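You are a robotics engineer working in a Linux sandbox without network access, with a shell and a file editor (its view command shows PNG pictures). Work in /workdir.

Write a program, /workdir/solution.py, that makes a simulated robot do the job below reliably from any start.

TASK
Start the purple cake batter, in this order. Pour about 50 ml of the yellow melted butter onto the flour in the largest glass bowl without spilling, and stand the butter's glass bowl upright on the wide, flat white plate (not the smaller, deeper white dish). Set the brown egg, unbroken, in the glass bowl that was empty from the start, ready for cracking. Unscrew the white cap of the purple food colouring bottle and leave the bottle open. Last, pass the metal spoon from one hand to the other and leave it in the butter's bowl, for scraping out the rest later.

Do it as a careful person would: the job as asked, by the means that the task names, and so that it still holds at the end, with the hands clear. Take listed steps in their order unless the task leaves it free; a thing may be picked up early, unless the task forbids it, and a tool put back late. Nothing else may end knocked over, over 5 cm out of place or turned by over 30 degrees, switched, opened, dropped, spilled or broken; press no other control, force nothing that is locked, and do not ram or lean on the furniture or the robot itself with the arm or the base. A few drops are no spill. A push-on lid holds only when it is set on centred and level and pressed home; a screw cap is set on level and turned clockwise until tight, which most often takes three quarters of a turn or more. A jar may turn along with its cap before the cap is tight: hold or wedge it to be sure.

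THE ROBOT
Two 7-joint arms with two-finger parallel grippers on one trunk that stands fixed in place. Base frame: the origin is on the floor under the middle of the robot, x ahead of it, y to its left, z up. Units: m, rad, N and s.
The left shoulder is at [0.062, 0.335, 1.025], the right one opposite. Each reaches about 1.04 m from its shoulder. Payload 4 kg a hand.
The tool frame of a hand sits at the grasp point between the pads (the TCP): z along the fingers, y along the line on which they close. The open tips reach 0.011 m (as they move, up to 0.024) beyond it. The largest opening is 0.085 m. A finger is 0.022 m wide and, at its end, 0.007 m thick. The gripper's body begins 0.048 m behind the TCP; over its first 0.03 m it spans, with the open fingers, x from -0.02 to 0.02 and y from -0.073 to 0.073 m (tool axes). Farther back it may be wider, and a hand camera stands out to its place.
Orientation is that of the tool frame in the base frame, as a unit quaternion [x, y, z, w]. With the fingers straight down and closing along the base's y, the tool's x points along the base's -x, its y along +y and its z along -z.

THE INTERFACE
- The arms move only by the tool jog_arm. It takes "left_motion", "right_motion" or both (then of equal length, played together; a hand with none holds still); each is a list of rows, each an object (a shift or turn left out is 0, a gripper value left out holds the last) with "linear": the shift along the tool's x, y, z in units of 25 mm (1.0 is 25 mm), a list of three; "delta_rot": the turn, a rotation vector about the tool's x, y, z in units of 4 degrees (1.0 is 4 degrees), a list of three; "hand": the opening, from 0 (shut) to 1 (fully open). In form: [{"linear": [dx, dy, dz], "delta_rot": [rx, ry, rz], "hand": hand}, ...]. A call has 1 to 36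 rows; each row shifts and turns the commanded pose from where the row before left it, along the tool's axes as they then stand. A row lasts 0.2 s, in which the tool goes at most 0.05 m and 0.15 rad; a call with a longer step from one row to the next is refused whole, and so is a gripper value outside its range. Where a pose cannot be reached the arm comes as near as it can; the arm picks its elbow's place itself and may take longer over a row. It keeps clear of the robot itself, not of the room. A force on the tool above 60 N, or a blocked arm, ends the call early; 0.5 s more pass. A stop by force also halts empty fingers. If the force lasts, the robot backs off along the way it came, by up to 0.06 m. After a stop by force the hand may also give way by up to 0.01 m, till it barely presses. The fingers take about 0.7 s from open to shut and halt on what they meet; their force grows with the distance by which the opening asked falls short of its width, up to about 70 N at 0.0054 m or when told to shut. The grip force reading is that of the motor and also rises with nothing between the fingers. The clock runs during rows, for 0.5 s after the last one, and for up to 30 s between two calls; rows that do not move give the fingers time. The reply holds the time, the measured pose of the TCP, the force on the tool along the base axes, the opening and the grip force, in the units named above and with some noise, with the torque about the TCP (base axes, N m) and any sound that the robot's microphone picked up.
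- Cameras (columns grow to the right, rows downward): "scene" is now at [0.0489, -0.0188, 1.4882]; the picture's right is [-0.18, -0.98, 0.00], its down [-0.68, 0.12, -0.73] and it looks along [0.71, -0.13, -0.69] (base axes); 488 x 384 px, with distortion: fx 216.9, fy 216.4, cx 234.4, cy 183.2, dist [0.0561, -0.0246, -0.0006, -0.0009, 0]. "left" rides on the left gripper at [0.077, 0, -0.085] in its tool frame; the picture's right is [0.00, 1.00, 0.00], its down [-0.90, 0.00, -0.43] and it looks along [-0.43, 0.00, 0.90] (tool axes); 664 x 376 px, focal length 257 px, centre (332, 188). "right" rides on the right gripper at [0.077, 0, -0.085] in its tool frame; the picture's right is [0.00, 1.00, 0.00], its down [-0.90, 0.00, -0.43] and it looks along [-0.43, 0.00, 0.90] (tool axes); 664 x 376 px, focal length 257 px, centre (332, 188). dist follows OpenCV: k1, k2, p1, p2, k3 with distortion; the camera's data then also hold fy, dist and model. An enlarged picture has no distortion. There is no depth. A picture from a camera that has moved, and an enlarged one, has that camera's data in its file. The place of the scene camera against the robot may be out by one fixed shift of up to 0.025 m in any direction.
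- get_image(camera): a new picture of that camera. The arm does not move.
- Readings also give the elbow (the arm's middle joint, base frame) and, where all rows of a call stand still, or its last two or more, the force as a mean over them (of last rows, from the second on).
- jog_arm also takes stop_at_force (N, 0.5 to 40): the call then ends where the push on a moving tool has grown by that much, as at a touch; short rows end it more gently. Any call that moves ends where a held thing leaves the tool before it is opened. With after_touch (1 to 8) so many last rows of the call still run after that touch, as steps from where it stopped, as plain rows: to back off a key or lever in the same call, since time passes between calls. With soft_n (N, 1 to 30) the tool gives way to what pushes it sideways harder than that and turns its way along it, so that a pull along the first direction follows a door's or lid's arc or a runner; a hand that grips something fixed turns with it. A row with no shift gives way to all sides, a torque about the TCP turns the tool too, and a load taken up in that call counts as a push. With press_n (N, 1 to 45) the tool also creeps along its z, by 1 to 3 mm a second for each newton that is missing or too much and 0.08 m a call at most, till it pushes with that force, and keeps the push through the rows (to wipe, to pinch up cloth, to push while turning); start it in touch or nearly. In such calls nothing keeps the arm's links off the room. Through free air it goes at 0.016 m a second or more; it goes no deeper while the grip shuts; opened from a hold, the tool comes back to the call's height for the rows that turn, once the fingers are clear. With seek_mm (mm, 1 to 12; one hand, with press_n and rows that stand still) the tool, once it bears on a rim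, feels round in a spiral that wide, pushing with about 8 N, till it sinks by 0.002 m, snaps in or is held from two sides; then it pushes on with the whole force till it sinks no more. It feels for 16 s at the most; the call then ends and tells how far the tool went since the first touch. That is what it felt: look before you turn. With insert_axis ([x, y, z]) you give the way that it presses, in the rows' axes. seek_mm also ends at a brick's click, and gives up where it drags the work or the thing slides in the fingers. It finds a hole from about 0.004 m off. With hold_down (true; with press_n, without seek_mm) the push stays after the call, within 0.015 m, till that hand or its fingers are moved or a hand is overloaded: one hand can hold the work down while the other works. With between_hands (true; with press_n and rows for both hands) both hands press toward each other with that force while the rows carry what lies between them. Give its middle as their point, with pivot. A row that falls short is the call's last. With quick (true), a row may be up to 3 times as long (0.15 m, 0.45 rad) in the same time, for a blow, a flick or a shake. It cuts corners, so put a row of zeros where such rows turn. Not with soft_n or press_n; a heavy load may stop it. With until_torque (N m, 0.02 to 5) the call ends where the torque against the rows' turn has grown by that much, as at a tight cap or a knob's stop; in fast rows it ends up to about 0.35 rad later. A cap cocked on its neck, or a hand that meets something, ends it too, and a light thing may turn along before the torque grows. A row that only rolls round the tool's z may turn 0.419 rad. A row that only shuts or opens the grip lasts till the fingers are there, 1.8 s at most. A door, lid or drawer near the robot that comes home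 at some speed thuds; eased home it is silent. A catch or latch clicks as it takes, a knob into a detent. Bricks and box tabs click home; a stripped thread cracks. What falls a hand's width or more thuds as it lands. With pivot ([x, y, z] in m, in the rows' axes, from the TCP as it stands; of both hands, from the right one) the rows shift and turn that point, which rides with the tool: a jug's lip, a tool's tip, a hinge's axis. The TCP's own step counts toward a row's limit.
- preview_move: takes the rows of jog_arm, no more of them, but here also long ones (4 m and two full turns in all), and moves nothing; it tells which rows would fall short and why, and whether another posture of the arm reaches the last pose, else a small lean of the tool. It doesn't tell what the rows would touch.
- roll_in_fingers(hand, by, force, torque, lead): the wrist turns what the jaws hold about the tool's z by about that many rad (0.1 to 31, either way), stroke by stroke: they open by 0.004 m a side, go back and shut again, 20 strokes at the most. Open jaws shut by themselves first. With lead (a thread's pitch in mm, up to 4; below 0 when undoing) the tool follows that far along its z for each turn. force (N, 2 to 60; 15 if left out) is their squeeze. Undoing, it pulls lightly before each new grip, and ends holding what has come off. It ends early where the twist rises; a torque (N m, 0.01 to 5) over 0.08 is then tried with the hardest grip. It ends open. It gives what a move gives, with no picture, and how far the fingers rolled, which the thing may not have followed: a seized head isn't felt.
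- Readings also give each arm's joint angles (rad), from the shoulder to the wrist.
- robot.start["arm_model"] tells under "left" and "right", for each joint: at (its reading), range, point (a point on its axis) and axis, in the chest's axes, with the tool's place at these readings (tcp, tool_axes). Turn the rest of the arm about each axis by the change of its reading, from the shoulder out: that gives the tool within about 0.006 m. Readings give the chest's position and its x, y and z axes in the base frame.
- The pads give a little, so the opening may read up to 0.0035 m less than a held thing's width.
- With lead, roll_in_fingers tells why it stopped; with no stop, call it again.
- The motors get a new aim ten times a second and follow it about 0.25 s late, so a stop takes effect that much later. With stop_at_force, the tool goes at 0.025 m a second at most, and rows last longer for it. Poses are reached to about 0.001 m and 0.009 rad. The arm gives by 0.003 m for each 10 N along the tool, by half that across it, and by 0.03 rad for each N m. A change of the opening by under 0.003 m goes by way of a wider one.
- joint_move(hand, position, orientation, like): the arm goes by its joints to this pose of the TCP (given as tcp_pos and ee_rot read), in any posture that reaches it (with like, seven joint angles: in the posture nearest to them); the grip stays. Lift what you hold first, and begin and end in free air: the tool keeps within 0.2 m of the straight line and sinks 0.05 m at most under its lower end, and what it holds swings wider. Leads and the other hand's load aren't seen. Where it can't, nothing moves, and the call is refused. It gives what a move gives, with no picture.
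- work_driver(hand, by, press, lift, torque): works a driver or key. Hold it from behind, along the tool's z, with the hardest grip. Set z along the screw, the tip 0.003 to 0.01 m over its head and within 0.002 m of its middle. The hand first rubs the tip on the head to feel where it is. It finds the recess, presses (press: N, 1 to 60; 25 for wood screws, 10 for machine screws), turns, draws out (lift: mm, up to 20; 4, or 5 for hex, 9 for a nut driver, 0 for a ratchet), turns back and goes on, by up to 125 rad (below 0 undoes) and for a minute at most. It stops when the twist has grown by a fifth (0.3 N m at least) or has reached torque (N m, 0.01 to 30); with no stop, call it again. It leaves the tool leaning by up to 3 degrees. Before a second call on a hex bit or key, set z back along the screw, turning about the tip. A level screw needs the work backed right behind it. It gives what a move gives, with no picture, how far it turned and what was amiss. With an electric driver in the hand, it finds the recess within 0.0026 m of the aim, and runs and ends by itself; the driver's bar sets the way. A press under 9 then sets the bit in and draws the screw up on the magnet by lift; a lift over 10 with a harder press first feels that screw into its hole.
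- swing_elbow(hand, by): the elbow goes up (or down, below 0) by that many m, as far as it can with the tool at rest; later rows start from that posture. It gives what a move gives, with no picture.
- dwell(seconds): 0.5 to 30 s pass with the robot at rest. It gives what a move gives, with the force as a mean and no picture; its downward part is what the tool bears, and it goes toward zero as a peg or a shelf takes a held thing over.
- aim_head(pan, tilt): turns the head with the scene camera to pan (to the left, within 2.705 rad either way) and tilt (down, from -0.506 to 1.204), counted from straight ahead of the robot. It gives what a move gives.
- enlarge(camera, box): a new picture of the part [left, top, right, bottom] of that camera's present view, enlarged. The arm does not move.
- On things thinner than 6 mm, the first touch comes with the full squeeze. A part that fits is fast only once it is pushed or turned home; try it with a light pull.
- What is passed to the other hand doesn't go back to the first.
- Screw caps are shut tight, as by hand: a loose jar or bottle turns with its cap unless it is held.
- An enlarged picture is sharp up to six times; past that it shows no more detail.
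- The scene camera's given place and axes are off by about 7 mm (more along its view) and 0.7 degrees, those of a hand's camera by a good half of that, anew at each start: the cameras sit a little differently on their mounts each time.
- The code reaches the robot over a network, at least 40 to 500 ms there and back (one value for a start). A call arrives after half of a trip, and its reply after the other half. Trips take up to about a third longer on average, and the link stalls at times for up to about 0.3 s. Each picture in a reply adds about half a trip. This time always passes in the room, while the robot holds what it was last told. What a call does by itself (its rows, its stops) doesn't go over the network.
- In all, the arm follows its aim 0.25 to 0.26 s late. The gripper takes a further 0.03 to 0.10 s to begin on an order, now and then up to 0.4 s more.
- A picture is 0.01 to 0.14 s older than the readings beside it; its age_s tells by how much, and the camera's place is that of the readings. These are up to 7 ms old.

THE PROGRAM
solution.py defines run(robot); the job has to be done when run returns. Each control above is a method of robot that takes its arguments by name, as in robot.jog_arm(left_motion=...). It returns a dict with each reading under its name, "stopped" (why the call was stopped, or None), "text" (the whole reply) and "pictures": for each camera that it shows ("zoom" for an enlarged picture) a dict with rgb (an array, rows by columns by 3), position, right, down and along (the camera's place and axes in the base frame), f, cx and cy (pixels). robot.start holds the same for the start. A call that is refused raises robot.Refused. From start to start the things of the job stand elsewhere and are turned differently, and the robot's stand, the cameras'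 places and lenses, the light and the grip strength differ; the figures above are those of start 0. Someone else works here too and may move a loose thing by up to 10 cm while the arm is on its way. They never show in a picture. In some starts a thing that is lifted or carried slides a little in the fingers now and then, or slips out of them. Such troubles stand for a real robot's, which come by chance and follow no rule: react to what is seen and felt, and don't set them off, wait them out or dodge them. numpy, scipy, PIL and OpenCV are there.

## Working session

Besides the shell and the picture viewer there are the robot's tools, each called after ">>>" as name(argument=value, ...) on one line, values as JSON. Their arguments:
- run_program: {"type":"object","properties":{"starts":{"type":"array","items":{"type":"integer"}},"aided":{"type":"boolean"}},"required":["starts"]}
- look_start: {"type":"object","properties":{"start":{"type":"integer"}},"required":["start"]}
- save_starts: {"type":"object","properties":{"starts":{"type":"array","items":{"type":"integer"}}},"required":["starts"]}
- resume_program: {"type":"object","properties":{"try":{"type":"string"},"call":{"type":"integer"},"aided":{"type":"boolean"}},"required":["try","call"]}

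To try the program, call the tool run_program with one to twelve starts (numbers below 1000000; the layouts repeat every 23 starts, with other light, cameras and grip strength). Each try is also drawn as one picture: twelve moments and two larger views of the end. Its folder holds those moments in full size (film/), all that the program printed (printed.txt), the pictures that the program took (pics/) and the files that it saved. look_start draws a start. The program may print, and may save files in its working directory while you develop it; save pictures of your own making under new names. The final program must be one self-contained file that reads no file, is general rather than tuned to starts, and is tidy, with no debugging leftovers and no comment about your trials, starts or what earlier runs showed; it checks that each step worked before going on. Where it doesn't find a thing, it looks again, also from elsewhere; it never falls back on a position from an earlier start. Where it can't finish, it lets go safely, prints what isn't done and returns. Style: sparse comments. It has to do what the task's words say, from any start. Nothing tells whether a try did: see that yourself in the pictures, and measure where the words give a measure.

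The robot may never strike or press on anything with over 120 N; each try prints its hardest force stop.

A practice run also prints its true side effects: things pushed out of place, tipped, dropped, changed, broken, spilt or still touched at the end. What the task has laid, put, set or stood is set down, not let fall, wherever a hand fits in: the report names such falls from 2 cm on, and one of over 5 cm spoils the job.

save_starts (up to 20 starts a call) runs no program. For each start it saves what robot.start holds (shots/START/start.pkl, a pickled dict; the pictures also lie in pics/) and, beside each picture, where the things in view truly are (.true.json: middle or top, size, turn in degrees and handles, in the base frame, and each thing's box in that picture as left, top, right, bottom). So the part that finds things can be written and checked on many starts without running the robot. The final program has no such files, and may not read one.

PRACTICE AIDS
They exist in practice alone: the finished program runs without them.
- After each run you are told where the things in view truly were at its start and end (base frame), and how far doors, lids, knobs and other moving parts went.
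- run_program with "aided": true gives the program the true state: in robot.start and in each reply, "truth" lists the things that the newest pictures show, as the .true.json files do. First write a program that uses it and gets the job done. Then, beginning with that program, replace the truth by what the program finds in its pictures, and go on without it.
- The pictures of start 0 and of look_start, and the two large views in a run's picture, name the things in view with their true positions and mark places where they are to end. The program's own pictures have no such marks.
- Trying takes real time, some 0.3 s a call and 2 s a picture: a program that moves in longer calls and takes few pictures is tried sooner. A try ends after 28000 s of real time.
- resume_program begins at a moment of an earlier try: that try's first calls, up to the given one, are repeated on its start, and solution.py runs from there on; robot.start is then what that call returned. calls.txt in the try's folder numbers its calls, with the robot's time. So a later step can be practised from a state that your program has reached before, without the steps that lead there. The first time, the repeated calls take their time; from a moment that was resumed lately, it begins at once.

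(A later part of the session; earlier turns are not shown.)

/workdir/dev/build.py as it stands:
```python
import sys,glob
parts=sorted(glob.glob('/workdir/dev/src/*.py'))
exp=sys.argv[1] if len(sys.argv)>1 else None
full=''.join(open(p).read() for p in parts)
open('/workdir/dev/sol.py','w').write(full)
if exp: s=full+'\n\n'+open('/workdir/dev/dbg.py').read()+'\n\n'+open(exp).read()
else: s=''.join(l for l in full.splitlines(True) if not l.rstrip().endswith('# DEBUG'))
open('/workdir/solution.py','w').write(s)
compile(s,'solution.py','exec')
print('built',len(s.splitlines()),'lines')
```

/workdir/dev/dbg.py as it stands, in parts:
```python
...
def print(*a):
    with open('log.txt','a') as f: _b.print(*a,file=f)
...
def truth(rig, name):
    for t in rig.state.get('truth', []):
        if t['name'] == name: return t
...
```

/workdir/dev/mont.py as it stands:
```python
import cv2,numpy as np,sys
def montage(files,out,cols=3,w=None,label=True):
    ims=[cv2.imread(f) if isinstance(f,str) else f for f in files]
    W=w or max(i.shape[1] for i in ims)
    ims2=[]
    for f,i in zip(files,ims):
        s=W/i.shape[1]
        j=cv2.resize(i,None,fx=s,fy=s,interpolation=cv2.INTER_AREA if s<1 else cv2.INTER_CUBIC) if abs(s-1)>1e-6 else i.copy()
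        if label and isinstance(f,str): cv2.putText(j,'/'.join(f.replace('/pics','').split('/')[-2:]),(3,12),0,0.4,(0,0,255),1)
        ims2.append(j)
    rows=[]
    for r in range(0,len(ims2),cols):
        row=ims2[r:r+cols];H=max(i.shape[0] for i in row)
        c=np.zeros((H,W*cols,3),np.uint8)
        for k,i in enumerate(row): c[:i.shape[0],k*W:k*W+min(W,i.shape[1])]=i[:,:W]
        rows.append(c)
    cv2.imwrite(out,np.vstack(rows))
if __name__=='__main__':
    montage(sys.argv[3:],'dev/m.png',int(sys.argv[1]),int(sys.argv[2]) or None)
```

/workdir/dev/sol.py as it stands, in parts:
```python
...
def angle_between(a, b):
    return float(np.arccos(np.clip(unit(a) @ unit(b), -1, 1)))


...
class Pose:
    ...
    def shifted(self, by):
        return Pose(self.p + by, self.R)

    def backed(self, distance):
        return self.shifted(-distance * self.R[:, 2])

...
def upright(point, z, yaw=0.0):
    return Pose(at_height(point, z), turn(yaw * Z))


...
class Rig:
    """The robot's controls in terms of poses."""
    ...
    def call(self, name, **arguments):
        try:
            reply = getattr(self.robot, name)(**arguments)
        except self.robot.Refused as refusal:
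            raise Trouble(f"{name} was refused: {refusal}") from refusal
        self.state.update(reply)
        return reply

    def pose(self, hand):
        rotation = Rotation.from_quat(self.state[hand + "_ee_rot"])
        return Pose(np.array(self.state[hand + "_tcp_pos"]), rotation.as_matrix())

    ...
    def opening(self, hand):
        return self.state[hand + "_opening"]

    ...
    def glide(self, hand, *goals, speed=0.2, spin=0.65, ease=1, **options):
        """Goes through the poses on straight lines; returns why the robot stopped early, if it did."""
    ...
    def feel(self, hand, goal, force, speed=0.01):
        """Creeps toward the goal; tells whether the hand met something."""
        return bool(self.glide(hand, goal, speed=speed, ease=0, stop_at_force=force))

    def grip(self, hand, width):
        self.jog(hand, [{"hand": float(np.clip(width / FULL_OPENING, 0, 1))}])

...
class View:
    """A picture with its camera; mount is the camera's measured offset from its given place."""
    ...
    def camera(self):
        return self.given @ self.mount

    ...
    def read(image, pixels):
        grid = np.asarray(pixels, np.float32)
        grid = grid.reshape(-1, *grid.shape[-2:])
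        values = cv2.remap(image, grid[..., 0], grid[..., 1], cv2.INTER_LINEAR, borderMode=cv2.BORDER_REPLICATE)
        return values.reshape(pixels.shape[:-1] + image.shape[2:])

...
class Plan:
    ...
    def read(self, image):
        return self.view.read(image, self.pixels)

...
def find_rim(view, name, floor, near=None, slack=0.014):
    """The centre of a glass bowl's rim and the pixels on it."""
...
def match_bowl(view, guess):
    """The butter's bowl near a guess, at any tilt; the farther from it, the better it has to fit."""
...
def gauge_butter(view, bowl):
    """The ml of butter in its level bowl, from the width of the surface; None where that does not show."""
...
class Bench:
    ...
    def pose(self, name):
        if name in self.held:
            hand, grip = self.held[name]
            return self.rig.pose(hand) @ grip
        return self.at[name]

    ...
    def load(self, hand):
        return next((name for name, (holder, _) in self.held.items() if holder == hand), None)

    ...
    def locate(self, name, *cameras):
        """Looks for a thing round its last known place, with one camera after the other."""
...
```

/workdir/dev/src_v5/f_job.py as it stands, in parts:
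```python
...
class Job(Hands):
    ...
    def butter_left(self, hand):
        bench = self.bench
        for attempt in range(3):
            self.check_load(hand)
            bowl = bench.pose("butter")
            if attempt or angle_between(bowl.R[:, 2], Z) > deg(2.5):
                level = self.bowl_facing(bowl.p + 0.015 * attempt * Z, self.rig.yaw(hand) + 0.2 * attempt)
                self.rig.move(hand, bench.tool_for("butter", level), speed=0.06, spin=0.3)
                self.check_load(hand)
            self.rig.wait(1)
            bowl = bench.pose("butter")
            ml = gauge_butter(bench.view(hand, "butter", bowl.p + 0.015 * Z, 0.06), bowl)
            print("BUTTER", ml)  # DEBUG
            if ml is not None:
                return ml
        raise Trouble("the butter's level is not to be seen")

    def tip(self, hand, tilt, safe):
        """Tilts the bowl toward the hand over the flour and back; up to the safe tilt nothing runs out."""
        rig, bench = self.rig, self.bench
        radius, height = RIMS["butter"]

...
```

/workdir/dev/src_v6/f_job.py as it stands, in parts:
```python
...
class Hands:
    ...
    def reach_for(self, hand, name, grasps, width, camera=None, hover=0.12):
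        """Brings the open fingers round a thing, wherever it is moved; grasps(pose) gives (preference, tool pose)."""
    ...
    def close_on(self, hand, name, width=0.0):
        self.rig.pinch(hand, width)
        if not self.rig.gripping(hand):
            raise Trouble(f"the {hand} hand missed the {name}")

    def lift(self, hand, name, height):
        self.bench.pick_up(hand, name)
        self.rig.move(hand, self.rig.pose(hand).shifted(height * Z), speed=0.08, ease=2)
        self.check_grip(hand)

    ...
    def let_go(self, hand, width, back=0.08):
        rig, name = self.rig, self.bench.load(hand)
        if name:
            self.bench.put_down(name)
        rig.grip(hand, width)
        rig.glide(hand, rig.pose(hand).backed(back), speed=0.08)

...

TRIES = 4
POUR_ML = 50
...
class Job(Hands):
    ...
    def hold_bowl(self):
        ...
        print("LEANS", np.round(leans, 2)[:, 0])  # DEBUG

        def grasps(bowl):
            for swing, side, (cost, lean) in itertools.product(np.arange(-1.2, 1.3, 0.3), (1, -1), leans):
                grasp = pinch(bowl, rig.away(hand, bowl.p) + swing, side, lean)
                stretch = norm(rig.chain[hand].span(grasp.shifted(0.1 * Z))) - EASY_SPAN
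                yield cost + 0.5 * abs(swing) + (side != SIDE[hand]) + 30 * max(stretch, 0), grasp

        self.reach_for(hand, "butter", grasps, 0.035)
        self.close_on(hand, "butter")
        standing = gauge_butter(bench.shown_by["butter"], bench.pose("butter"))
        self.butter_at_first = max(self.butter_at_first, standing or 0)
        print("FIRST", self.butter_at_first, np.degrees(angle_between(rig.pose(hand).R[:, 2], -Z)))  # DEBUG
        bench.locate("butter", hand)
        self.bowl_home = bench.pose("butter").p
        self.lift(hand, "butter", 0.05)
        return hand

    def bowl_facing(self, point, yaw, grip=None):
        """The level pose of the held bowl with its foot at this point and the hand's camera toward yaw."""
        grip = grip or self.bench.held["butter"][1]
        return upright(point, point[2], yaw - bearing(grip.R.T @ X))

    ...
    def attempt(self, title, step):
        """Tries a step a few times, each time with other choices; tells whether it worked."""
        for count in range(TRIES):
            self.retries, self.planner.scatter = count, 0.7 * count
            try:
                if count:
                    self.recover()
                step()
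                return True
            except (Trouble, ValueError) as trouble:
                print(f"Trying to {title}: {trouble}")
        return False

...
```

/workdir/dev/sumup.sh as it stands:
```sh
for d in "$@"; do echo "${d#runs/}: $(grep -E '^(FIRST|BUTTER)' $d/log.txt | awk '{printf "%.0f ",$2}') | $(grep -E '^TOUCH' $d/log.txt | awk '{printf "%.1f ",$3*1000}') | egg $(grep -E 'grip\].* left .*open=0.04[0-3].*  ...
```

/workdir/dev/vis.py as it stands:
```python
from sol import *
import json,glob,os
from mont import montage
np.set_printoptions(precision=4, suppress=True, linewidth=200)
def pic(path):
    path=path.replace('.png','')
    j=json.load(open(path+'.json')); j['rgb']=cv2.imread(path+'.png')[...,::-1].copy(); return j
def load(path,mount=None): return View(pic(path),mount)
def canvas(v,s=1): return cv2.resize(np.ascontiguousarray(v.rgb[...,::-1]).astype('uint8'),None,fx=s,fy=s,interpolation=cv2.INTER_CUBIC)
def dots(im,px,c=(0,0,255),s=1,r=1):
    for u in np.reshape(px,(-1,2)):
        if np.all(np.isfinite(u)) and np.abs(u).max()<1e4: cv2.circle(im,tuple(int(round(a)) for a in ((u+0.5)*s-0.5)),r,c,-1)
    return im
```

```bash
cd /workdir/dev; python3 - <<'EOF'
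p='src/f_job.py'; s=open(p).read()
old=s[s.index('        self.reach_for(hand, "butter", grasps, 0.035)'):s.index('    def bowl_facing')]
new='''        for attempt in range(3):
            self.reach_for(hand, "butter", grasps, 0.035)
            self.close_on(hand, "butter")
            standing = gauge_butter(bench.shown_by["butter"], bench.pose("butter"))
            self.butter_at_first = max(self.butter_at_first, standing or 0)
            print("FIRST", self.butter_at_first, np.degrees(angle_between(rig.pose(hand).R[:, 2], -Z)))  # DEBUG
            bench.locate("butter", hand)
            self.bowl_home = bench.pose("butter").p
            start, wall = rig.pose(hand), rig.opening(hand)
            self.lift(hand, "butter", 0.05)
            print("WALL", wall, rig.opening(hand))  # DEBUG
            if attempt == 2 or rig.opening(hand) > 0.75 * wall:
                return hand
            # The fingers have closed further, so the bowl has slid toward their tips.
            rig.feel(hand, start, 6, speed=0.015)
            self.let_go(hand, 0.035)
            bench.put_at("butter", self.bowl_home)

'''
new=new.replace('bench.put_at("butter", self.bowl_home)','bench.at["butter"] = upright(self.bowl_home, self.bowl_home[2])')
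s=s.replace(old,new)
s=s.replace("TRIES = 4","TRIES = 6").replace("count, 0.7 * count","count, 0.7 * min(count, 3)")
open(p,'w').write(s)
EOF
cat > e9.py <<'EOF'
def run(robot):
    import pickle
    robot.start.setdefault("arm_model", pickle.load(open("/workdir/shots/22/start.pkl","rb"))["arm_model"]) if "arm_model" not in robot.start else None
    rig = Rig(robot); hand = "right"
    start = rig.pose(hand).shifted(-0.05 * Z)
    _b.print(rig.feel(hand, start, 6, speed=0.015), rig.pose(hand).p[2] - start.p[2], rig.opening(hand))
    rig.call("get_image", camera=hand); _b.print(truth(rig, "glass butter bowl"))
    rig.grip(hand, 0.035)
    rig.call("get_image", camera=hand); _b.print(truth(rig, "glass butter bowl"))
    _b.print(rig.glide(hand, rig.pose(hand).backed(0.08), speed=0.08))
    rig.call("get_image", camera=hand); _b.print(truth(rig, "glass butter bowl"))
EOF
python3 build.py e9.py; grep -n -A3 "FIRST" ../runs/016_start1782/log.txt | cut -c1-170; grep -n "grip\]" ../runs/016_start1782/log.txt | head -3 | cut -c1-60
```

```text
built 1949 lines
30:FIRST 79.90390592149183
31-  t=103.9 pic36 note butter right True at [ 0.7126 -0.3282  0.8787] yaw 0 tilt 0.0 ERR [-0.4 -0.2 -0.3] true [0.713, -0.328, 0.879] yaw -6.0 tilt 0
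32-  t=107.3 pic38 note butter right True at [ 0.7146 -0.3232  0.9063] yaw 0 tilt 3.5 ERR [-0.4  0.8 -0.7] true [0.715, -0.324, 0.907] yaw -12.0 tilt 4
33-  t=109.7 pic40 note butter right True at [ 0.7155 -0.3251  0.9062] yaw 2 tilt 0.4 ERR [-0.5  0.9 -0.8] true [0.716, -0.326, 0.907] yaw -10.0 tilt 1
20:[26 grip] t=86.6 right p=[0.402, -0.6794, 1.1521] q=[-0.5
29:[35 grip] t=103.9 right p=[0.7096, -0.3862, 0.9075] q=[-0
52:[65 grip] t=161.1 right p=[0.5213, -0.4101, 0.9307] q=[-0
```

>>> resume_program(try="030_start34522", call=37, aided=true)

```text
start 34522: the program ran to its end; ended at 93 s after 6 calls; force stops 0; side effects: none; picture: runs/033_start34522/film.png
truly, at the start (base frame, m): glass butter bowl middle [0.742, -0.392, 0.878], turned 121.0 degrees; large glass mixing bowl middle [0.738, -0.071, 0.895], turned -6.0 degrees; side plate middle [0.48, -0.462, 0.86], turned 90.0 degrees; egg middle [0.384, 0.227, 0.878], turned -132.0 degrees; spare glass bowl middle [0.664, 0.179, 0.88], turned 76.0 degrees; food colouring bottle middle [0.433, -0.08, 0.898], turned -84.0 degrees; spoon middle [0.52, 0.069, 0.859], turned -100.0 degrees; bottle cap middle [0.433, -0.08, 0.941], turned -84.0 degrees
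truly, at the end (base frame, m): glass butter bowl middle [0.744, -0.387, 0.878], turned 120.0 degrees; large glass mixing bowl middle [0.738, -0.071, 0.895], turned -6.0 degrees; side plate middle [0.48, -0.462, 0.86], turned 90.0 degrees; egg middle [0.384, 0.227, 0.878], turned -132.0 degrees; spare glass bowl middle [0.664, 0.179, 0.88], turned 76.0 degrees; food colouring bottle middle [0.433, -0.08, 0.898], turned -84.0 degrees; spoon middle [0.52, 0.069, 0.859], turned -100.0 degrees; whisk middle [0.82, -0.537, 0.877], turned 1.0 degrees; glass yoghurt bowl middle [0.985, -0.41, 0.882], turned -55.0 degrees; hand blender middle [0.836, -0.745, 0.878], turned 2.0 degrees; hand blender cord middle [0.914, -0.723, 0.854]; kitchen scale tare button middle [0.669, 0.555, 0.869], slid to -0.0 (shut 0.0, open 0.002); glass berry bowl middle [1.035, -0.235, 0.872], turned -90.0 degrees; blender whisk middle [1.069, -0.737, 0.878], turned 92.0 degrees; hand blender plug middle [1.142, -0.61, 0.92], turned -90.0 degrees
truly, parts that move: kitchen scale tare button slides from 0 (shut) to 2 (open) mm: -0 at the start, -0 to -0 on the way, -0 at the end; fast button slides from 0 (shut) to 3 (open) mm: -0 at the start, -0 to -0 on the way, -0 at the end; slow button slides from 0 (shut) to 3 (open) mm: -0 at the start, -0 to -0 on the way, -0 at the end
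True 0.021200000000000108 0.0029
{'name': 'glass butter bowl', 'centre': [0.744, -0.387, 0.878], 'size': [0.122, 0.122, 0.057], 'yaw': 120.0, 'tilt': 0, 'foot_top_z': [0.85, 0.907]}
{'name': 'glass butter bowl', 'centre': [0.744, -0.387, 0.878], 'size': [0.122, 0.122, 0.057], 'yaw': 120.0, 'tilt': 0, 'foot_top_z': [0.85, 0.907]}
None
{'name': 'glass butter bowl', 'centre': [0.744, -0.387, 0.878], 'size': [0.122, 0.122, 0.057], 'yaw': 120.0, 'tilt': 0, 'foot_top_z': [0.85, 0.907]}
```

```bash
cd /workdir/dev; python3 build.py e0.py; sed -i 's/rig.opening(hand) > 0.75 \* wall/rig.opening(hand) > (0.75 if attempt else 2) * wall/' ../solution.py; grep -c "0.75 if attempt" ../solution.py
```

```text
built 1938 lines
1
```

>>> run_program(starts=[34519,34505], aided=true)

```text
start 34519: the program ran to its end; ended at 431 s after 199 calls; force stops 0; side effects: none; picture: runs/034_start34519/film.png
truly, at the start (base frame, m): glass butter bowl middle [0.845, -0.31, 0.878], turned -173.0 degrees; large glass mixing bowl middle [0.67, -0.013, 0.895], turned 87.0 degrees; side plate middle [0.497, -0.334, 0.86], turned -12.0 degrees; egg middle [0.456, 0.417, 0.878], turned 79.0 degrees; spare glass bowl middle [0.652, 0.366, 0.88], turned 76.0 degrees; food colouring bottle middle [0.713, -0.341, 0.898], turned 59.0 degrees; spoon middle [0.464, 0.072, 0.859], turned -128.0 degrees; bottle cap middle [0.713, -0.341, 0.941], turned 59.0 degrees
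truly, at the end (base frame, m): glass butter bowl middle [0.498, -0.335, 0.885], turned -159.0 degrees; large glass mixing bowl middle [0.67, -0.013, 0.895], turned 87.0 degrees; side plate middle [0.497, -0.334, 0.86], turned -12.0 degrees; egg middle [0.673, 0.389, 0.877], turned 131.0 degrees; spare glass bowl middle [0.652, 0.366, 0.88], turned 76.0 degrees; food colouring bottle middle [0.71, -0.344, 0.898], turned 57.0 degrees; spoon middle [0.473, -0.378, 0.907], turned 62.0 degrees; bottle cap middle [0.649, -0.523, 0.858], turned -2.0 degrees
truly, parts that move: kitchen scale tare button slides from 0 (shut) to 2 (open) mm: -0 at the start, -0 to -0 on the way, -0 at the end; fast button slides from 0 (shut) to 3 (open) mm: -0 at the start, -0 to -0 on the way, -0 at the end; kitchen timer dial turns from 0 (shut) to 355 (open) degrees: 0 at the start, 0 to 0 on the way, 0 at the end; slow button slides from 0 (shut) to 3 (open) mm: -0 at the start, -0 to -0 on the way, -0 at the end

start 34505: the program ran to its end; ended at 352 s after 188 calls; force stops 0; side effects: none; picture: runs/034_start34505/film.png
truly, at the start (base frame, m): glass butter bowl middle [0.79, -0.253, 0.878], turned 100.0 degrees; large glass mixing bowl middle [0.794, 0.022, 0.895], turned -9.0 degrees; side plate middle [0.461, -0.428, 0.86], turned 44.0 degrees; egg middle [0.426, 0.432, 0.878], turned -131.0 degrees; spare glass bowl middle [0.613, 0.425, 0.88], turned 145.0 degrees; food colouring bottle middle [0.663, -0.237, 0.898], turned -70.0 degrees; spoon middle [0.57, -0.027, 0.859], turned -124.0 degrees; bottle cap middle [0.663, -0.237, 0.941], turned -70.0 degrees
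truly, at the end (base frame, m): glass butter bowl middle [0.463, -0.429, 0.885], turned 101.0 degrees; large glass mixing bowl middle [0.794, 0.022, 0.895], turned -9.0 degrees; side plate middle [0.461, -0.428, 0.86], turned 44.0 degrees; egg middle [0.618, 0.456, 0.878], turned -141.0 degrees; spare glass bowl middle [0.613, 0.425, 0.88], turned 145.0 degrees; food colouring bottle middle [0.664, -0.237, 0.898], turned -73.0 degrees; spoon middle [0.423, -0.461, 0.908], turned 46.0 degrees
truly, parts that move: kitchen scale tare button slides from 0 (shut) to 2 (open) mm: -0 at the start, -0 to -0 on the way, -0 at the end; fast button slides from 0 (shut) to 3 (open) mm: -0 at the start, -0 to -0 on the way, -0 at the end; slow button slides from 0 (shut) to 3 (open) mm: -0 at the start, -0 to -0 on the way, -0 at the end; kitchen timer dial turns from 0 (shut) to 355 (open) degrees: 0 at the start, 0 to 0 on the way, 0 at the end
```

```bash
cd /workdir; bash dev/sumup.sh runs/034_*; grep -h WALL runs/034_*/log.txt
```

```text
034_start34505: 80 80 75 33  | 0.4 0.7 -0.4 -3.1  | egg 12.8 | All done.; | unseen:  | big:  put spoon:0.011 
034_start34519: 80 81 79 28  | -0.4 0.4 -0.1 -2.6  | egg 7.5 18.9 | All done.; | unseen: plate/right butter/scene  | big:  
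WALL 0.0059 0.0059
WALL 0.0054 0.0054
WALL 0.0059 0.0059
WALL 0.0061 0.0061
```

```bash
cd /workdir/dev; cp -r src src_v7; python3 build.py; cp ../solution.py final_v3.py; diff final_v2.py final_v3.py; awk 'length>120' ../solution.py | wc -l
```

```text
built 1850 lines
1406c1406
< TRIES = 4
---
> TRIES = 6
1450,1457c1450,1464
<         self.reach_for(hand, "butter", grasps, 0.035)
<         self.close_on(hand, "butter")
<         standing = gauge_butter(bench.shown_by["butter"], bench.pose("butter"))
<         self.butter_at_first = max(self.butter_at_first, standing or 0)
<         bench.locate("butter", hand)
<         self.bowl_home = bench.pose("butter").p
<         self.lift(hand, "butter", 0.05)
<         return hand
---
>         for attempt in range(3):
>             self.reach_for(hand, "butter", grasps, 0.035)
>             self.close_on(hand, "butter")
>             standing = gauge_butter(bench.shown_by["butter"], bench.pose("butter"))
>             self.butter_at_first = max(self.butter_at_first, standing or 0)
>             bench.locate("butter", hand)
>             self.bowl_home = bench.pose("butter").p
>             start, wall = rig.pose(hand), rig.opening(hand)
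>             self.lift(hand, "butter", 0.05)
>             if attempt == 2 or rig.opening(hand) > 0.75 * wall:
>                 return hand
>             # The fingers have closed further, so the bowl has slid toward their tips.
>             rig.feel(hand, start, 6, speed=0.015)
>             self.let_go(hand, 0.035)
>             bench.at["butter"] = upright(self.bowl_home, self.bowl_home[2])
1816c1823
<             self.retries, self.planner.scatter = count, 0.7 * count
---
>             self.retries, self.planner.scatter = count, 0.7 * min(count, 3)
0
```

>>> run_program(starts=[69012,69013,69014,69015,69016,69017,69018,69019,69020,69021,69022,69023], aided=false)

```text
start 69012: the program ran to its end; ended at 371 s after 193 calls; force stops 0; side effects: none; picture: runs/035_start69012/film.png
truly, at the start (base frame, m): glass butter bowl middle [0.747, -0.361, 0.878], turned 51.0 degrees; large glass mixing bowl middle [0.779, -0.102, 0.895], turned -66.0 degrees; side plate middle [0.504, -0.388, 0.86], turned -116.0 degrees; egg middle [0.472, 0.241, 0.878], turned 71.0 degrees; spare glass bowl middle [0.653, 0.185, 0.88], turned -137.0 degrees; food colouring bottle middle [0.541, -0.041, 0.898], turned -48.0 degrees; spoon middle [0.437, 0.123, 0.859], turned 141.0 degrees; bottle cap middle [0.541, -0.041, 0.941], turned -48.0 degrees
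truly, at the end (base frame, m): glass butter bowl middle [0.507, -0.391, 0.885], turned 59.0 degrees; large glass mixing bowl middle [0.779, -0.102, 0.895], turned -66.0 degrees; side plate middle [0.504, -0.388, 0.86], turned -116.0 degrees; egg middle [0.684, 0.187, 0.878], turned 80.0 degrees; spare glass bowl middle [0.654, 0.185, 0.88], turned -137.0 degrees; food colouring bottle middle [0.54, -0.042, 0.898], turned -47.0 degrees; spoon middle [0.484, -0.435, 0.907], turned 64.0 degrees
truly, parts that move: kitchen scale tare button slides from 0 (shut) to 2 (open) mm: -0 at the start, -0 to -0 on the way, -0 at the end; kitchen timer dial turns from 0 (shut) to 355 (open) degrees: 0 at the start, 0 to 0 on the way, 0 at the end; fast button slides from 0 (shut) to 3 (open) mm: -0 at the start, -0 to -0 on the way, -0 at the end; slow button slides from 0 (shut) to 3 (open) mm: -0 at the start, -0 to -0 on the way, -0 at the end
Poured about 59 ml of butter.
All done.

start 69013: the program ran to its end; ended at 314 s after 171 calls; force stops 0; side effects: none; picture: runs/035_start69013/film.png
truly, at the start (base frame, m): glass butter bowl middle [0.793, -0.258, 0.878], turned -97.0 degrees; large glass mixing bowl middle [0.826, -0.041, 0.895], turned -7.0 degrees; side plate middle [0.52, -0.369, 0.86], turned -171.0 degrees; egg middle [0.43, 0.336, 0.878], turned 32.0 degrees; spare glass bowl middle [0.67, 0.386, 0.88], turned 76.0 degrees; food colouring bottle middle [0.601, 0.035, 0.898], turned 58.0 degrees; spoon middle [0.44, 0.001, 0.859], turned 159.0 degrees; bottle cap middle [0.601, 0.035, 0.941], turned 58.0 degrees
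truly, at the end (base frame, m): glass butter bowl middle [0.521, -0.372, 0.885], turned -97.0 degrees; large glass mixing bowl middle [0.826, -0.041, 0.895], turned -7.0 degrees; side plate middle [0.52, -0.369, 0.86], turned -171.0 degrees; egg middle [0.654, 0.359, 0.878], turned 7.0 degrees; spare glass bowl middle [0.67, 0.386, 0.88], turned 76.0 degrees; food colouring bottle middle [0.602, 0.035, 0.898], turned 58.0 degrees; spoon middle [0.497, -0.415, 0.907], turned 62.0 degrees
truly, parts that move: kitchen scale tare button slides from 0 (shut) to 2 (open) mm: -0 at the start, -0 to -0 on the way, -0 at the end; kitchen timer dial turns from 0 (shut) to 355 (open) degrees: 0 at the start, 0 to 0 on the way, 0 at the end; fast button slides from 0 (shut) to 3 (open) mm: -0 at the start, -0 to -0 on the way, -0 at the end; slow button slides from 0 (shut) to 3 (open) mm: -0 at the start, -0 to -0 on the way, -0 at the end
Poured about 51 ml of butter.
All done.

start 69014: the program ran to its end; ended at 326 s after 169 calls; force stops 0; side effects: none; picture: runs/035_start69014/film.png
truly, at the start (base frame, m): glass butter bowl middle [0.751, -0.334, 0.878], turned 14.0 degrees; large glass mixing bowl middle [0.842, -0.073, 0.895], turned 177.0 degrees; side plate middle [0.461, -0.438, 0.86], turned -111.0 degrees; egg middle [0.426, -0.024, 0.878], turned 72.0 degrees; spare glass bowl middle [0.625, 0.301, 0.88], turned 6.0 degrees; food colouring bottle middle [0.653, -0.151, 0.898], turned -20.0 degrees; spoon middle [0.545, 0.055, 0.859], turned 119.0 degrees; bottle cap middle [0.653, -0.151, 0.941], turned -20.0 degrees
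truly, at the end (base frame, m): glass butter bowl middle [0.459, -0.445, 0.885], turned -20.0 degrees; large glass mixing bowl middle [0.842, -0.073, 0.895], turned 177.0 degrees; side plate middle [0.461, -0.438, 0.86], turned -111.0 degrees; egg middle [0.649, 0.281, 0.878], turned 53.0 degrees; spare glass bowl middle [0.625, 0.301, 0.88], turned 6.0 degrees; food colouring bottle middle [0.654, -0.151, 0.898], turned -19.0 degrees; spoon middle [0.425, -0.481, 0.907], turned 48.0 degrees
truly, parts that move: kitchen scale tare button slides from 0 (shut) to 2 (open) mm: -0 at the start, -0 to -0 on the way, -0 at the end; fast button slides from 0 (shut) to 3 (open) mm: -0 at the start, -0 to -0 on the way, -0 at the end; slow button slides from 0 (shut) to 3 (open) mm: -0 at the start, -0 to -0 on the way, -0 at the end; kitchen timer dial turns from 0 (shut) to 355 (open) degrees: 0 at the start, 0 to 0 on the way, 0 at the end
Poured about 51 ml of butter.
All done.

start 69015: the program ran to its end; ended at 325 s after 172 calls; force stops 0; side effects: none; picture: runs/035_start69015/film.png
truly, at the start (base frame, m): glass butter bowl middle [0.799, -0.203, 0.878], turned -76.0 degrees; large glass mixing bowl middle [0.85, 0.001, 0.895], turned -90.0 degrees; side plate middle [0.525, -0.419, 0.86], turned -34.0 degrees; egg middle [0.632, -0.006, 0.878], turned -79.0 degrees; spare glass bowl middle [0.695, 0.186, 0.88], turned 0.0 degrees; food colouring bottle middle [0.576, 0.114, 0.898], turned -113.0 degrees; spoon middle [0.541, -0.055, 0.859], turned -96.0 degrees; bottle cap middle [0.576, 0.114, 0.941], turned -113.0 degrees
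truly, at the end (base frame, m): glass butter bowl middle [0.528, -0.421, 0.885], turned -116.0 degrees; large glass mixing bowl middle [0.85, 0.001, 0.895], turned -90.0 degrees; side plate middle [0.525, -0.419, 0.86], turned -34.0 degrees; egg middle [0.7, 0.155, 0.877], turned -112.0 degrees; spare glass bowl middle [0.695, 0.186, 0.88], turned 0.0 degrees; food colouring bottle middle [0.576, 0.114, 0.898], turned -113.0 degrees; spoon middle [0.504, -0.465, 0.907], turned 63.0 degrees
truly, parts that move: kitchen scale tare button slides from 0 (shut) to 2 (open) mm: -0 at the start, -0 to -0 on the way, -0 at the end; kitchen timer dial turns from 0 (shut) to 355 (open) degrees: 0 at the start, 0 to 0 on the way, 0 at the end
Poured about 48 ml of butter.
All done.

start 69016: the program ran to its end; ended at 326 s after 170 calls; force stops 0; side effects: none; picture: runs/035_start69016/film.png
truly, at the start (base frame, m): glass butter bowl middle [0.787, -0.237, 0.878], turned -16.0 degrees; large glass mixing bowl middle [0.822, 0.028, 0.895], turned 84.0 degrees; side plate middle [0.52, -0.291, 0.86], turned 130.0 degrees; egg middle [0.368, 0.087, 0.878], turned 174.0 degrees; spare glass bowl middle [0.682, 0.385, 0.88], turned -39.0 degrees; food colouring bottle middle [0.593, -0.081, 0.898], turned -108.0 degrees; spoon middle [0.452, 0.242, 0.859], turned 12.0 degrees; bottle cap middle [0.593, -0.081, 0.941], turned -108.0 degrees
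truly, at the end (base frame, m): glass butter bowl middle [0.52, -0.298, 0.885], turned -34.0 degrees; large glass mixing bowl middle [0.822, 0.028, 0.895], turned 84.0 degrees; side plate middle [0.52, -0.291, 0.86], turned 130.0 degrees; egg middle [0.712, 0.39, 0.878], turned -176.0 degrees; spare glass bowl middle [0.682, 0.385, 0.88], turned -38.0 degrees; food colouring bottle middle [0.593, -0.081, 0.898], turned -108.0 degrees; spoon middle [0.496, -0.341, 0.907], turned 62.0 degrees
truly, parts that move: kitchen scale tare button slides from 0 (shut) to 2 (open) mm: -0 at the start, -0 to -0 on the way, -0 at the end; kitchen timer dial turns from 0 (shut) to 355 (open) degrees: 0 at the start, 0 to 0 on the way, 0 at the end; fast button slides from 0 (shut) to 3 (open) mm: -0 at the start, -0 to -0 on the way, -0 at the end; slow button slides from 0 (shut) to 3 (open) mm: -0 at the start, -0 to -0 on the way, -0 at the end
Poured about 48 ml of butter.
All done.

start 69017: the program ran to its end; ended at 361 s after 187 calls; force stops 0; side effects: none; picture: runs/035_start69017/film.png
truly, at the start (base frame, m): glass butter bowl middle [0.801, -0.311, 0.878], turned -107.0 degrees; large glass mixing bowl middle [0.87, 0.006, 0.895], turned -158.0 degrees; side plate middle [0.528, -0.201, 0.86], turned 75.0 degrees; egg middle [0.451, 0.343, 0.878], turned -156.0 degrees; spare glass bowl middle [0.715, 0.43, 0.88], turned -71.0 degrees; food colouring bottle middle [0.694, -0.046, 0.898], turned 84.0 degrees; spoon middle [0.457, 0.073, 0.859], turned 124.0 degrees; bottle cap middle [0.694, -0.046, 0.941], turned 84.0 degrees
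truly, at the end (base frame, m): glass butter bowl middle [0.529, -0.203, 0.885], turned -101.0 degrees; large glass mixing bowl middle [0.87, 0.006, 0.895], turned -158.0 degrees; side plate middle [0.528, -0.201, 0.86], turned 75.0 degrees; egg middle [0.746, 0.435, 0.878], turned -102.0 degrees; spare glass bowl middle [0.715, 0.43, 0.88], turned -71.0 degrees; food colouring bottle middle [0.696, -0.046, 0.898], turned 85.0 degrees; spoon middle [0.504, -0.246, 0.907], turned 62.0 degrees
truly, parts that move: kitchen scale tare button slides from 0 (shut) to 2 (open) mm: -0 at the start, -0 to -0 on the way, -0 at the end; fast button slides from 0 (shut) to 3 (open) mm: -0 at the start, -0 to -0 on the way, -0 at the end; slow button slides from 0 (shut) to 3 (open) mm: -0 at the start, -0 to -0 on the way, -0 at the end; kitchen timer dial turns from 0 (shut) to 355 (open) degrees: 0 at the start, 0 to 0 on the way, 0 at the end
Poured about 48 ml of butter.
All done.

start 69018: the program ran to its end; ended at 332 s after 177 calls; force stops 0; side effects: none; picture: runs/035_start69018/film.png
truly, at the start (base frame, m): glass butter bowl middle [0.698, -0.314, 0.878], turned 86.0 degrees; large glass mixing bowl middle [0.813, -0.074, 0.895], turned 141.0 degrees; side plate middle [0.437, -0.411, 0.86], turned -169.0 degrees; egg middle [0.588, 0.32, 0.878], turned -139.0 degrees; spare glass bowl middle [0.757, 0.362, 0.88], turned 100.0 degrees; food colouring bottle middle [0.458, -0.23, 0.898], turned 130.0 degrees; spoon middle [0.56, 0.066, 0.859], turned 99.0 degrees; bottle cap middle [0.458, -0.23, 0.941], turned 130.0 degrees
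truly, at the end (base frame, m): glass butter bowl middle [0.438, -0.415, 0.885], turned 67.0 degrees; large glass mixing bowl middle [0.813, -0.074, 0.895], turned 141.0 degrees; side plate middle [0.437, -0.411, 0.86], turned -169.0 degrees; egg middle [0.764, 0.393, 0.877], turned -166.0 degrees; spare glass bowl middle [0.757, 0.362, 0.88], turned 100.0 degrees; food colouring bottle middle [0.458, -0.229, 0.898], turned 129.0 degrees; spoon middle [0.411, -0.458, 0.908], turned 63.0 degrees
truly, parts that move: kitchen scale tare button slides from 0 (shut) to 2 (open) mm: -0 at the start, -0 to -0 on the way, -0 at the end; fast button slides from 0 (shut) to 3 (open) mm: -0 at the start, -0 to -0 on the way, -0 at the end; slow button slides from 0 (shut) to 3 (open) mm: -0 at the start, -0 to -0 on the way, -0 at the end; kitchen timer dial turns from 0 (shut) to 355 (open) degrees: 0 at the start, 0 to 0 on the way, 0 at the end
Poured about 53 ml of butter.
All done.

start 69019: the program ran to its end; ended at 343 s after 179 calls; force stops 0; side effects: none; picture: runs/035_start69019/film.png
truly, at the start (base frame, m): glass butter bowl middle [0.845, -0.31, 0.878], turned -173.0 degrees; large glass mixing bowl middle [0.67, -0.013, 0.895], turned 87.0 degrees; side plate middle [0.497, -0.334, 0.86], turned -12.0 degrees; egg middle [0.456, 0.417, 0.878], turned 79.0 degrees; spare glass bowl middle [0.652, 0.366, 0.88], turned 76.0 degrees; food colouring bottle middle [0.713, -0.341, 0.898], turned 59.0 degrees; spoon middle [0.464, 0.072, 0.859], turned -128.0 degrees; bottle cap middle [0.713, -0.341, 0.941], turned 59.0 degrees
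truly, at the end (base frame, m): glass butter bowl middle [0.497, -0.334, 0.885], turned -173.0 degrees; large glass mixing bowl middle [0.67, -0.013, 0.895], turned 87.0 degrees; side plate middle [0.497, -0.334, 0.86], turned -12.0 degrees; egg middle [0.66, 0.336, 0.877], turned 50.0 degrees; spare glass bowl middle [0.652, 0.365, 0.88], turned 76.0 degrees; food colouring bottle middle [0.714, -0.341, 0.898], turned 58.0 degrees; spoon middle [0.472, -0.377, 0.907], turned 62.0 degrees; bottle cap middle [0.651, -0.519, 0.858], turned -1.0 degrees
truly, parts that move: kitchen scale tare button slides from 0 (shut) to 2 (open) mm: -0 at the start, -0 to -0 on the way, -0 at the end; fast button slides from 0 (shut) to 3 (open) mm: -0 at the start, -0 to -0 on the way, -0 at the end; slow button slides from 0 (shut) to 3 (open) mm: -0 at the start, -0 to -0 on the way, -0 at the end; kitchen timer dial turns from 0 (shut) to 355 (open) degrees: 0 at the start, 0 to 0 on the way, 0 at the end
Poured about 49 ml of butter.
All done.

start 69020: the program ran to its end; ended at 319 s after 171 calls; force stops 0; side effects: none; picture: runs/035_start69020/film.png
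truly, at the start (base frame, m): glass butter bowl middle [0.781, -0.302, 0.878], turned -75.0 degrees; large glass mixing bowl middle [0.723, -0.031, 0.895], turned 12.0 degrees; side plate middle [0.542, -0.301, 0.86], turned 179.0 degrees; egg middle [0.458, 0.317, 0.878], turned 17.0 degrees; spare glass bowl middle [0.672, 0.359, 0.88], turned 1.0 degrees; food colouring bottle middle [0.539, 0.053, 0.898], turned -166.0 degrees; spoon middle [0.401, -0.073, 0.859], turned -55.0 degrees; bottle cap middle [0.539, 0.053, 0.941], turned -166.0 degrees
truly, at the end (base frame, m): glass butter bowl middle [0.544, -0.304, 0.885], turned -65.0 degrees; large glass mixing bowl middle [0.723, -0.031, 0.895], turned 12.0 degrees; side plate middle [0.542, -0.301, 0.86], turned 179.0 degrees; egg middle [0.701, 0.368, 0.877], turned 15.0 degrees; spare glass bowl middle [0.673, 0.359, 0.88], turned 1.0 degrees; food colouring bottle middle [0.537, 0.053, 0.898], turned -168.0 degrees; spoon middle [0.519, -0.347, 0.907], turned 63.0 degrees
truly, parts that move: kitchen scale tare button slides from 0 (shut) to 2 (open) mm: -0 at the start, -0 to -0 on the way, -0 at the end; kitchen timer dial turns from 0 (shut) to 355 (open) degrees: 0 at the start, 0 to 0 on the way, 0 at the end; fast button slides from 0 (shut) to 3 (open) mm: -0 at the start, -0 to -0 on the way, -0 at the end; slow button slides from 0 (shut) to 3 (open) mm: -0 at the start, -0 to -0 on the way, -0 at the end
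Poured about 48 ml of butter.
All done.

start 69021: the program ran to its end; ended at 333 s after 182 calls; force stops 0; side effects: none; picture: runs/035_start69021/film.png
truly, at the start (base frame, m): glass butter bowl middle [0.703, -0.231, 0.878], turned 127.0 degrees; large glass mixing bowl middle [0.75, 0.001, 0.895], turned -90.0 degrees; side plate middle [0.442, -0.434, 0.86], turned -12.0 degrees; egg middle [0.381, 0.366, 0.878], turned 115.0 degrees; spare glass bowl middle [0.642, 0.326, 0.88], turned -92.0 degrees; food colouring bottle middle [0.448, -0.1, 0.898], turned 158.0 degrees; spoon middle [0.331, 0.069, 0.859], turned -97.0 degrees; bottle cap middle [0.448, -0.1, 0.941], turned 158.0 degrees
truly, at the end (base frame, m): glass butter bowl middle [0.445, -0.432, 0.885], turned 164.0 degrees; large glass mixing bowl middle [0.75, 0.001, 0.895], turned -90.0 degrees; side plate middle [0.442, -0.434, 0.86], turned -12.0 degrees; egg middle [0.667, 0.344, 0.877], turned 128.0 degrees; spare glass bowl middle [0.642, 0.326, 0.88], turned -92.0 degrees; food colouring bottle middle [0.447, -0.099, 0.898], turned 156.0 degrees; spoon middle [0.407, -0.465, 0.908], turned 46.0 degrees; fast button middle [0.731, -0.696, 0.9], slid to -0.0 (shut 0.0, open 0.003); kitchen scale middle [0.705, 0.66, 0.859], turned -90.0 degrees
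truly, parts that move: kitchen scale tare button slides from 0 (shut) to 2 (open) mm: -0 at the start, -0 to -0 on the way, -0 at the end; fast button slides from 0 (shut) to 3 (open) mm: -0 at the start, -0 to -0 on the way, -0 at the end; slow button slides from 0 (shut) to 3 (open) mm: -0 at the start, -0 to -0 on the way, -0 at the end; kitchen timer dial turns from 0 (shut) to 355 (open) degrees: 0 at the start, 0 to 0 on the way, 0 at the end
Poured about 52 ml of butter.
All done.

start 69022: the program ran to its end; ended at 343 s after 190 calls; force stops 0; side effects: none; picture: runs/035_start69022/film.png
truly, at the start (base frame, m): glass butter bowl middle [0.742, -0.392, 0.878], turned 121.0 degrees; large glass mixing bowl middle [0.738, -0.071, 0.895], turned -6.0 degrees; side plate middle [0.48, -0.462, 0.86], turned 90.0 degrees; egg middle [0.384, 0.227, 0.878], turned -132.0 degrees; spare glass bowl middle [0.664, 0.179, 0.88], turned 76.0 degrees; food colouring bottle middle [0.433, -0.08, 0.898], turned -84.0 degrees; spoon middle [0.52, 0.069, 0.859], turned -100.0 degrees; bottle cap middle [0.433, -0.08, 0.941], turned -84.0 degrees
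truly, at the end (base frame, m): glass butter bowl middle [0.481, -0.464, 0.885], turned 106.0 degrees; large glass mixing bowl middle [0.738, -0.071, 0.895], turned -6.0 degrees; side plate middle [0.48, -0.462, 0.86], turned 90.0 degrees; egg middle [0.633, 0.186, 0.878], turned -110.0 degrees; spare glass bowl middle [0.664, 0.179, 0.88], turned 76.0 degrees; food colouring bottle middle [0.432, -0.08, 0.898], turned -85.0 degrees; spoon middle [0.443, -0.498, 0.907], turned 46.0 degrees
truly, parts that move: kitchen scale tare button slides from 0 (shut) to 2 (open) mm: -0 at the start, -0 to -0 on the way, -0 at the end; fast button slides from 0 (shut) to 3 (open) mm: -0 at the start, -0 to -0 on the way, -0 at the end; slow button slides from 0 (shut) to 3 (open) mm: -0 at the start, -0 to -0 on the way, -0 at the end; kitchen timer dial turns from 0 (shut) to 355 (open) degrees: 0 at the start, 0 to 0 on the way, 0 at the end
Poured about 48 ml of butter.
Trying to pass the spoon: the left hand did not arrive: stopped in row 9 (left hand): the held thing left the tool; the commanded pose is now the measured one
All done.

start 69023: the program ran to its end; ended at 360 s after 176 calls; force stops 0; side effects: none; picture: runs/035_start69023/film.png
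truly, at the start (base frame, m): glass butter bowl middle [0.72, -0.375, 0.878], turned -65.0 degrees; large glass mixing bowl middle [0.823, -0.092, 0.895], turned 104.0 degrees; side plate middle [0.488, -0.359, 0.86], turned -71.0 degrees; egg middle [0.562, 0.322, 0.878], turned -130.0 degrees; spare glass bowl middle [0.664, 0.166, 0.88], turned 97.0 degrees; food colouring bottle middle [0.543, 0.071, 0.898], turned -150.0 degrees; spoon middle [0.42, -0.106, 0.859], turned 4.0 degrees; bottle cap middle [0.543, 0.071, 0.941], turned -150.0 degrees
truly, at the end (base frame, m): glass butter bowl middle [0.491, -0.36, 0.885], turned -60.0 degrees; large glass mixing bowl middle [0.823, -0.092, 0.895], turned 104.0 degrees; side plate middle [0.488, -0.359, 0.86], turned -71.0 degrees; egg middle [0.638, 0.18, 0.877], turned -116.0 degrees; spare glass bowl middle [0.664, 0.166, 0.88], turned 97.0 degrees; food colouring bottle middle [0.543, 0.071, 0.898], turned -151.0 degrees; spoon middle [0.466, -0.403, 0.907], turned 63.0 degrees
truly, parts that move: kitchen scale tare button slides from 0 (shut) to 2 (open) mm: -0 at the start, -0 to -0 on the way, -0 at the end; fast button slides from 0 (shut) to 3 (open) mm: -0 at the start, -0 to -0 on the way, -0 at the end; slow button slides from 0 (shut) to 3 (open) mm: -0 at the start, -0 to -0 on the way, -0 at the end; kitchen timer dial turns from 0 (shut) to 355 (open) degrees: 0 at the start, 0 to 0 on the way, 0 at the end
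Poured about 49 ml of butter.
All done.
```

```bash
cd /workdir; python3 dev/mont.py 4 500 runs/035_*/film/11_*; cp dev/m.png dev/m1.png; ls runs/035_start69012/pics | grep png | sed 's/.png//' | sed -n 17,48p | tr '\n' ' '; sed -n 26,86p runs/035_start69012/calls.txt | sed 's/ s / /; s/jog_arm/j/; s/get_image/im/; s/enlarge/z/' | tr '\n' ';'
```

```text
040_zoom 042_right 045_right 049_right 051_right 053_right 056_right 057_zoom 058_zoom 061_right 062_zoom 068_right 071_right 073_right 074_zoom 075_zoom 079_right 080_zoom 086_right 089_right 091_right 092_zoom 093_zoom 095_right 096_right 101_zoom 104_right 108_zoom 110_zoom 112_left 114_left 118_left 26 69.7 z;27 69.9 z;28 70.2 z;29 94.0 j;30 94.1 z;31 98.5 j;32 98.7 im;33 100.8 j;34 101.0 im;35 103.2 j;36 106.2 j;37 106.4 im;38 108.2 j;39 108.5 im;40 110.7 j;41 110.8 im;42 112.7 dwell;43 112.8 im;44 113.0 z;45 113.4 z;46 119.0 j;47 119.2 im;48 119.5 z;49 124.5 j;50 129.1 dwell;51 131.6 j;52 132.9 dwell;53 133.1 im;54 137.7 j;55 137.9 im;56 139.7 dwell;57 139.8 im;58 140.0 z;59 140.4 z;60 145.7 j;61 146.7 j;62 146.8 im;63 147.1 z;64 151.2 j;65 155.9 dwell;66 158.1 j;67 159.5 dwell;68 159.6 im;69 164.6 j;70 164.7 im;71 166.6 dwell;72 166.7 im;73 166.9 z;74 167.2 z;75 171.2 j;76 171.3 im;77 171.7 im;78 172.9 j;79 175.0 j;80 177.6 j;81 177.7 z;82 179.0 j;83 180.8 j;84 181.0 im;85 184.6 j;86 185.4 j;
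```

View /workdir/dev/m1.png

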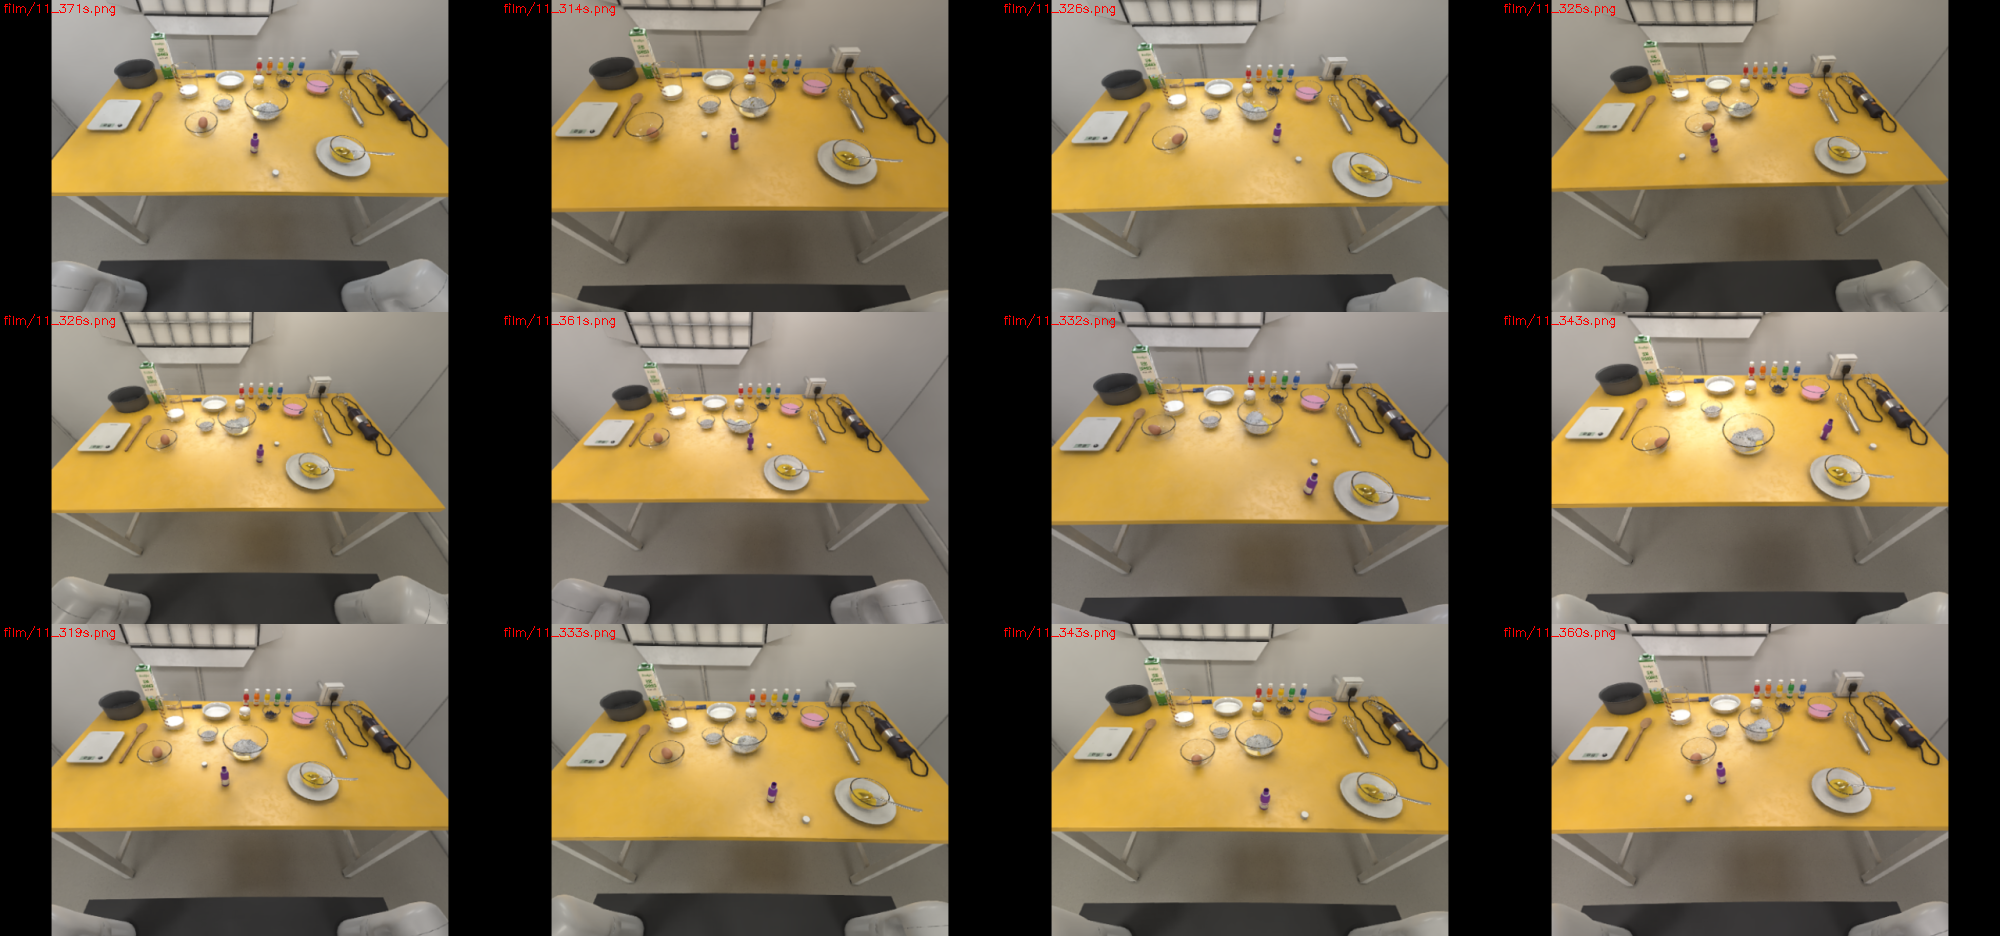

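```bash
cd /workdir/dev; cat > t24.py <<'EOF'
import sys
from vis import *
run=sys.argv[1]; ims=[]
for a,b in zip(sys.argv[2::2],sys.argv[3::2]):
    v=View(pic(f'{run}/pics/{a}_right.png')); z=View(pic(f'{run}/pics/{b}_zoom.png'))
    near=v.camera.p+0.12*v.camera.R[:,2]
    got=[f for f in (find_rim(v,'butter',fl,near,0.02) for fl in (0.9,0.92,0.94,0.96)) if f]
    c,_=max(got,key=lambda f:len(f[1]))
    n,bowl=match_bowl(v,upright(c,c[2]-0.056))
    print(a,round(n),bowl.p.round(3),'tilt',np.degrees(angle_between(bowl.R[:,2],Z)).round(1),'ml',gauge_butter(z,bowl),gauge_butter(v,bowl))
    ims.append(canvas(z,1))
montage(ims,'m.png',3,660)
EOF
python3 t24.py ../runs/035_start69012 056 057 073 074 091 092
```

```text
056 84 [ 0.752 -0.361  0.898] tilt 0.0 ml 70.320925401882 71.17403263424706
073 81 [ 0.75  -0.359  0.916] tilt 0.0 ml 34.137552619838004 33.447983888291276
091 86 [ 0.753 -0.359  0.916] tilt 0.0 ml 24.973213143673107 24.3605658571601
```

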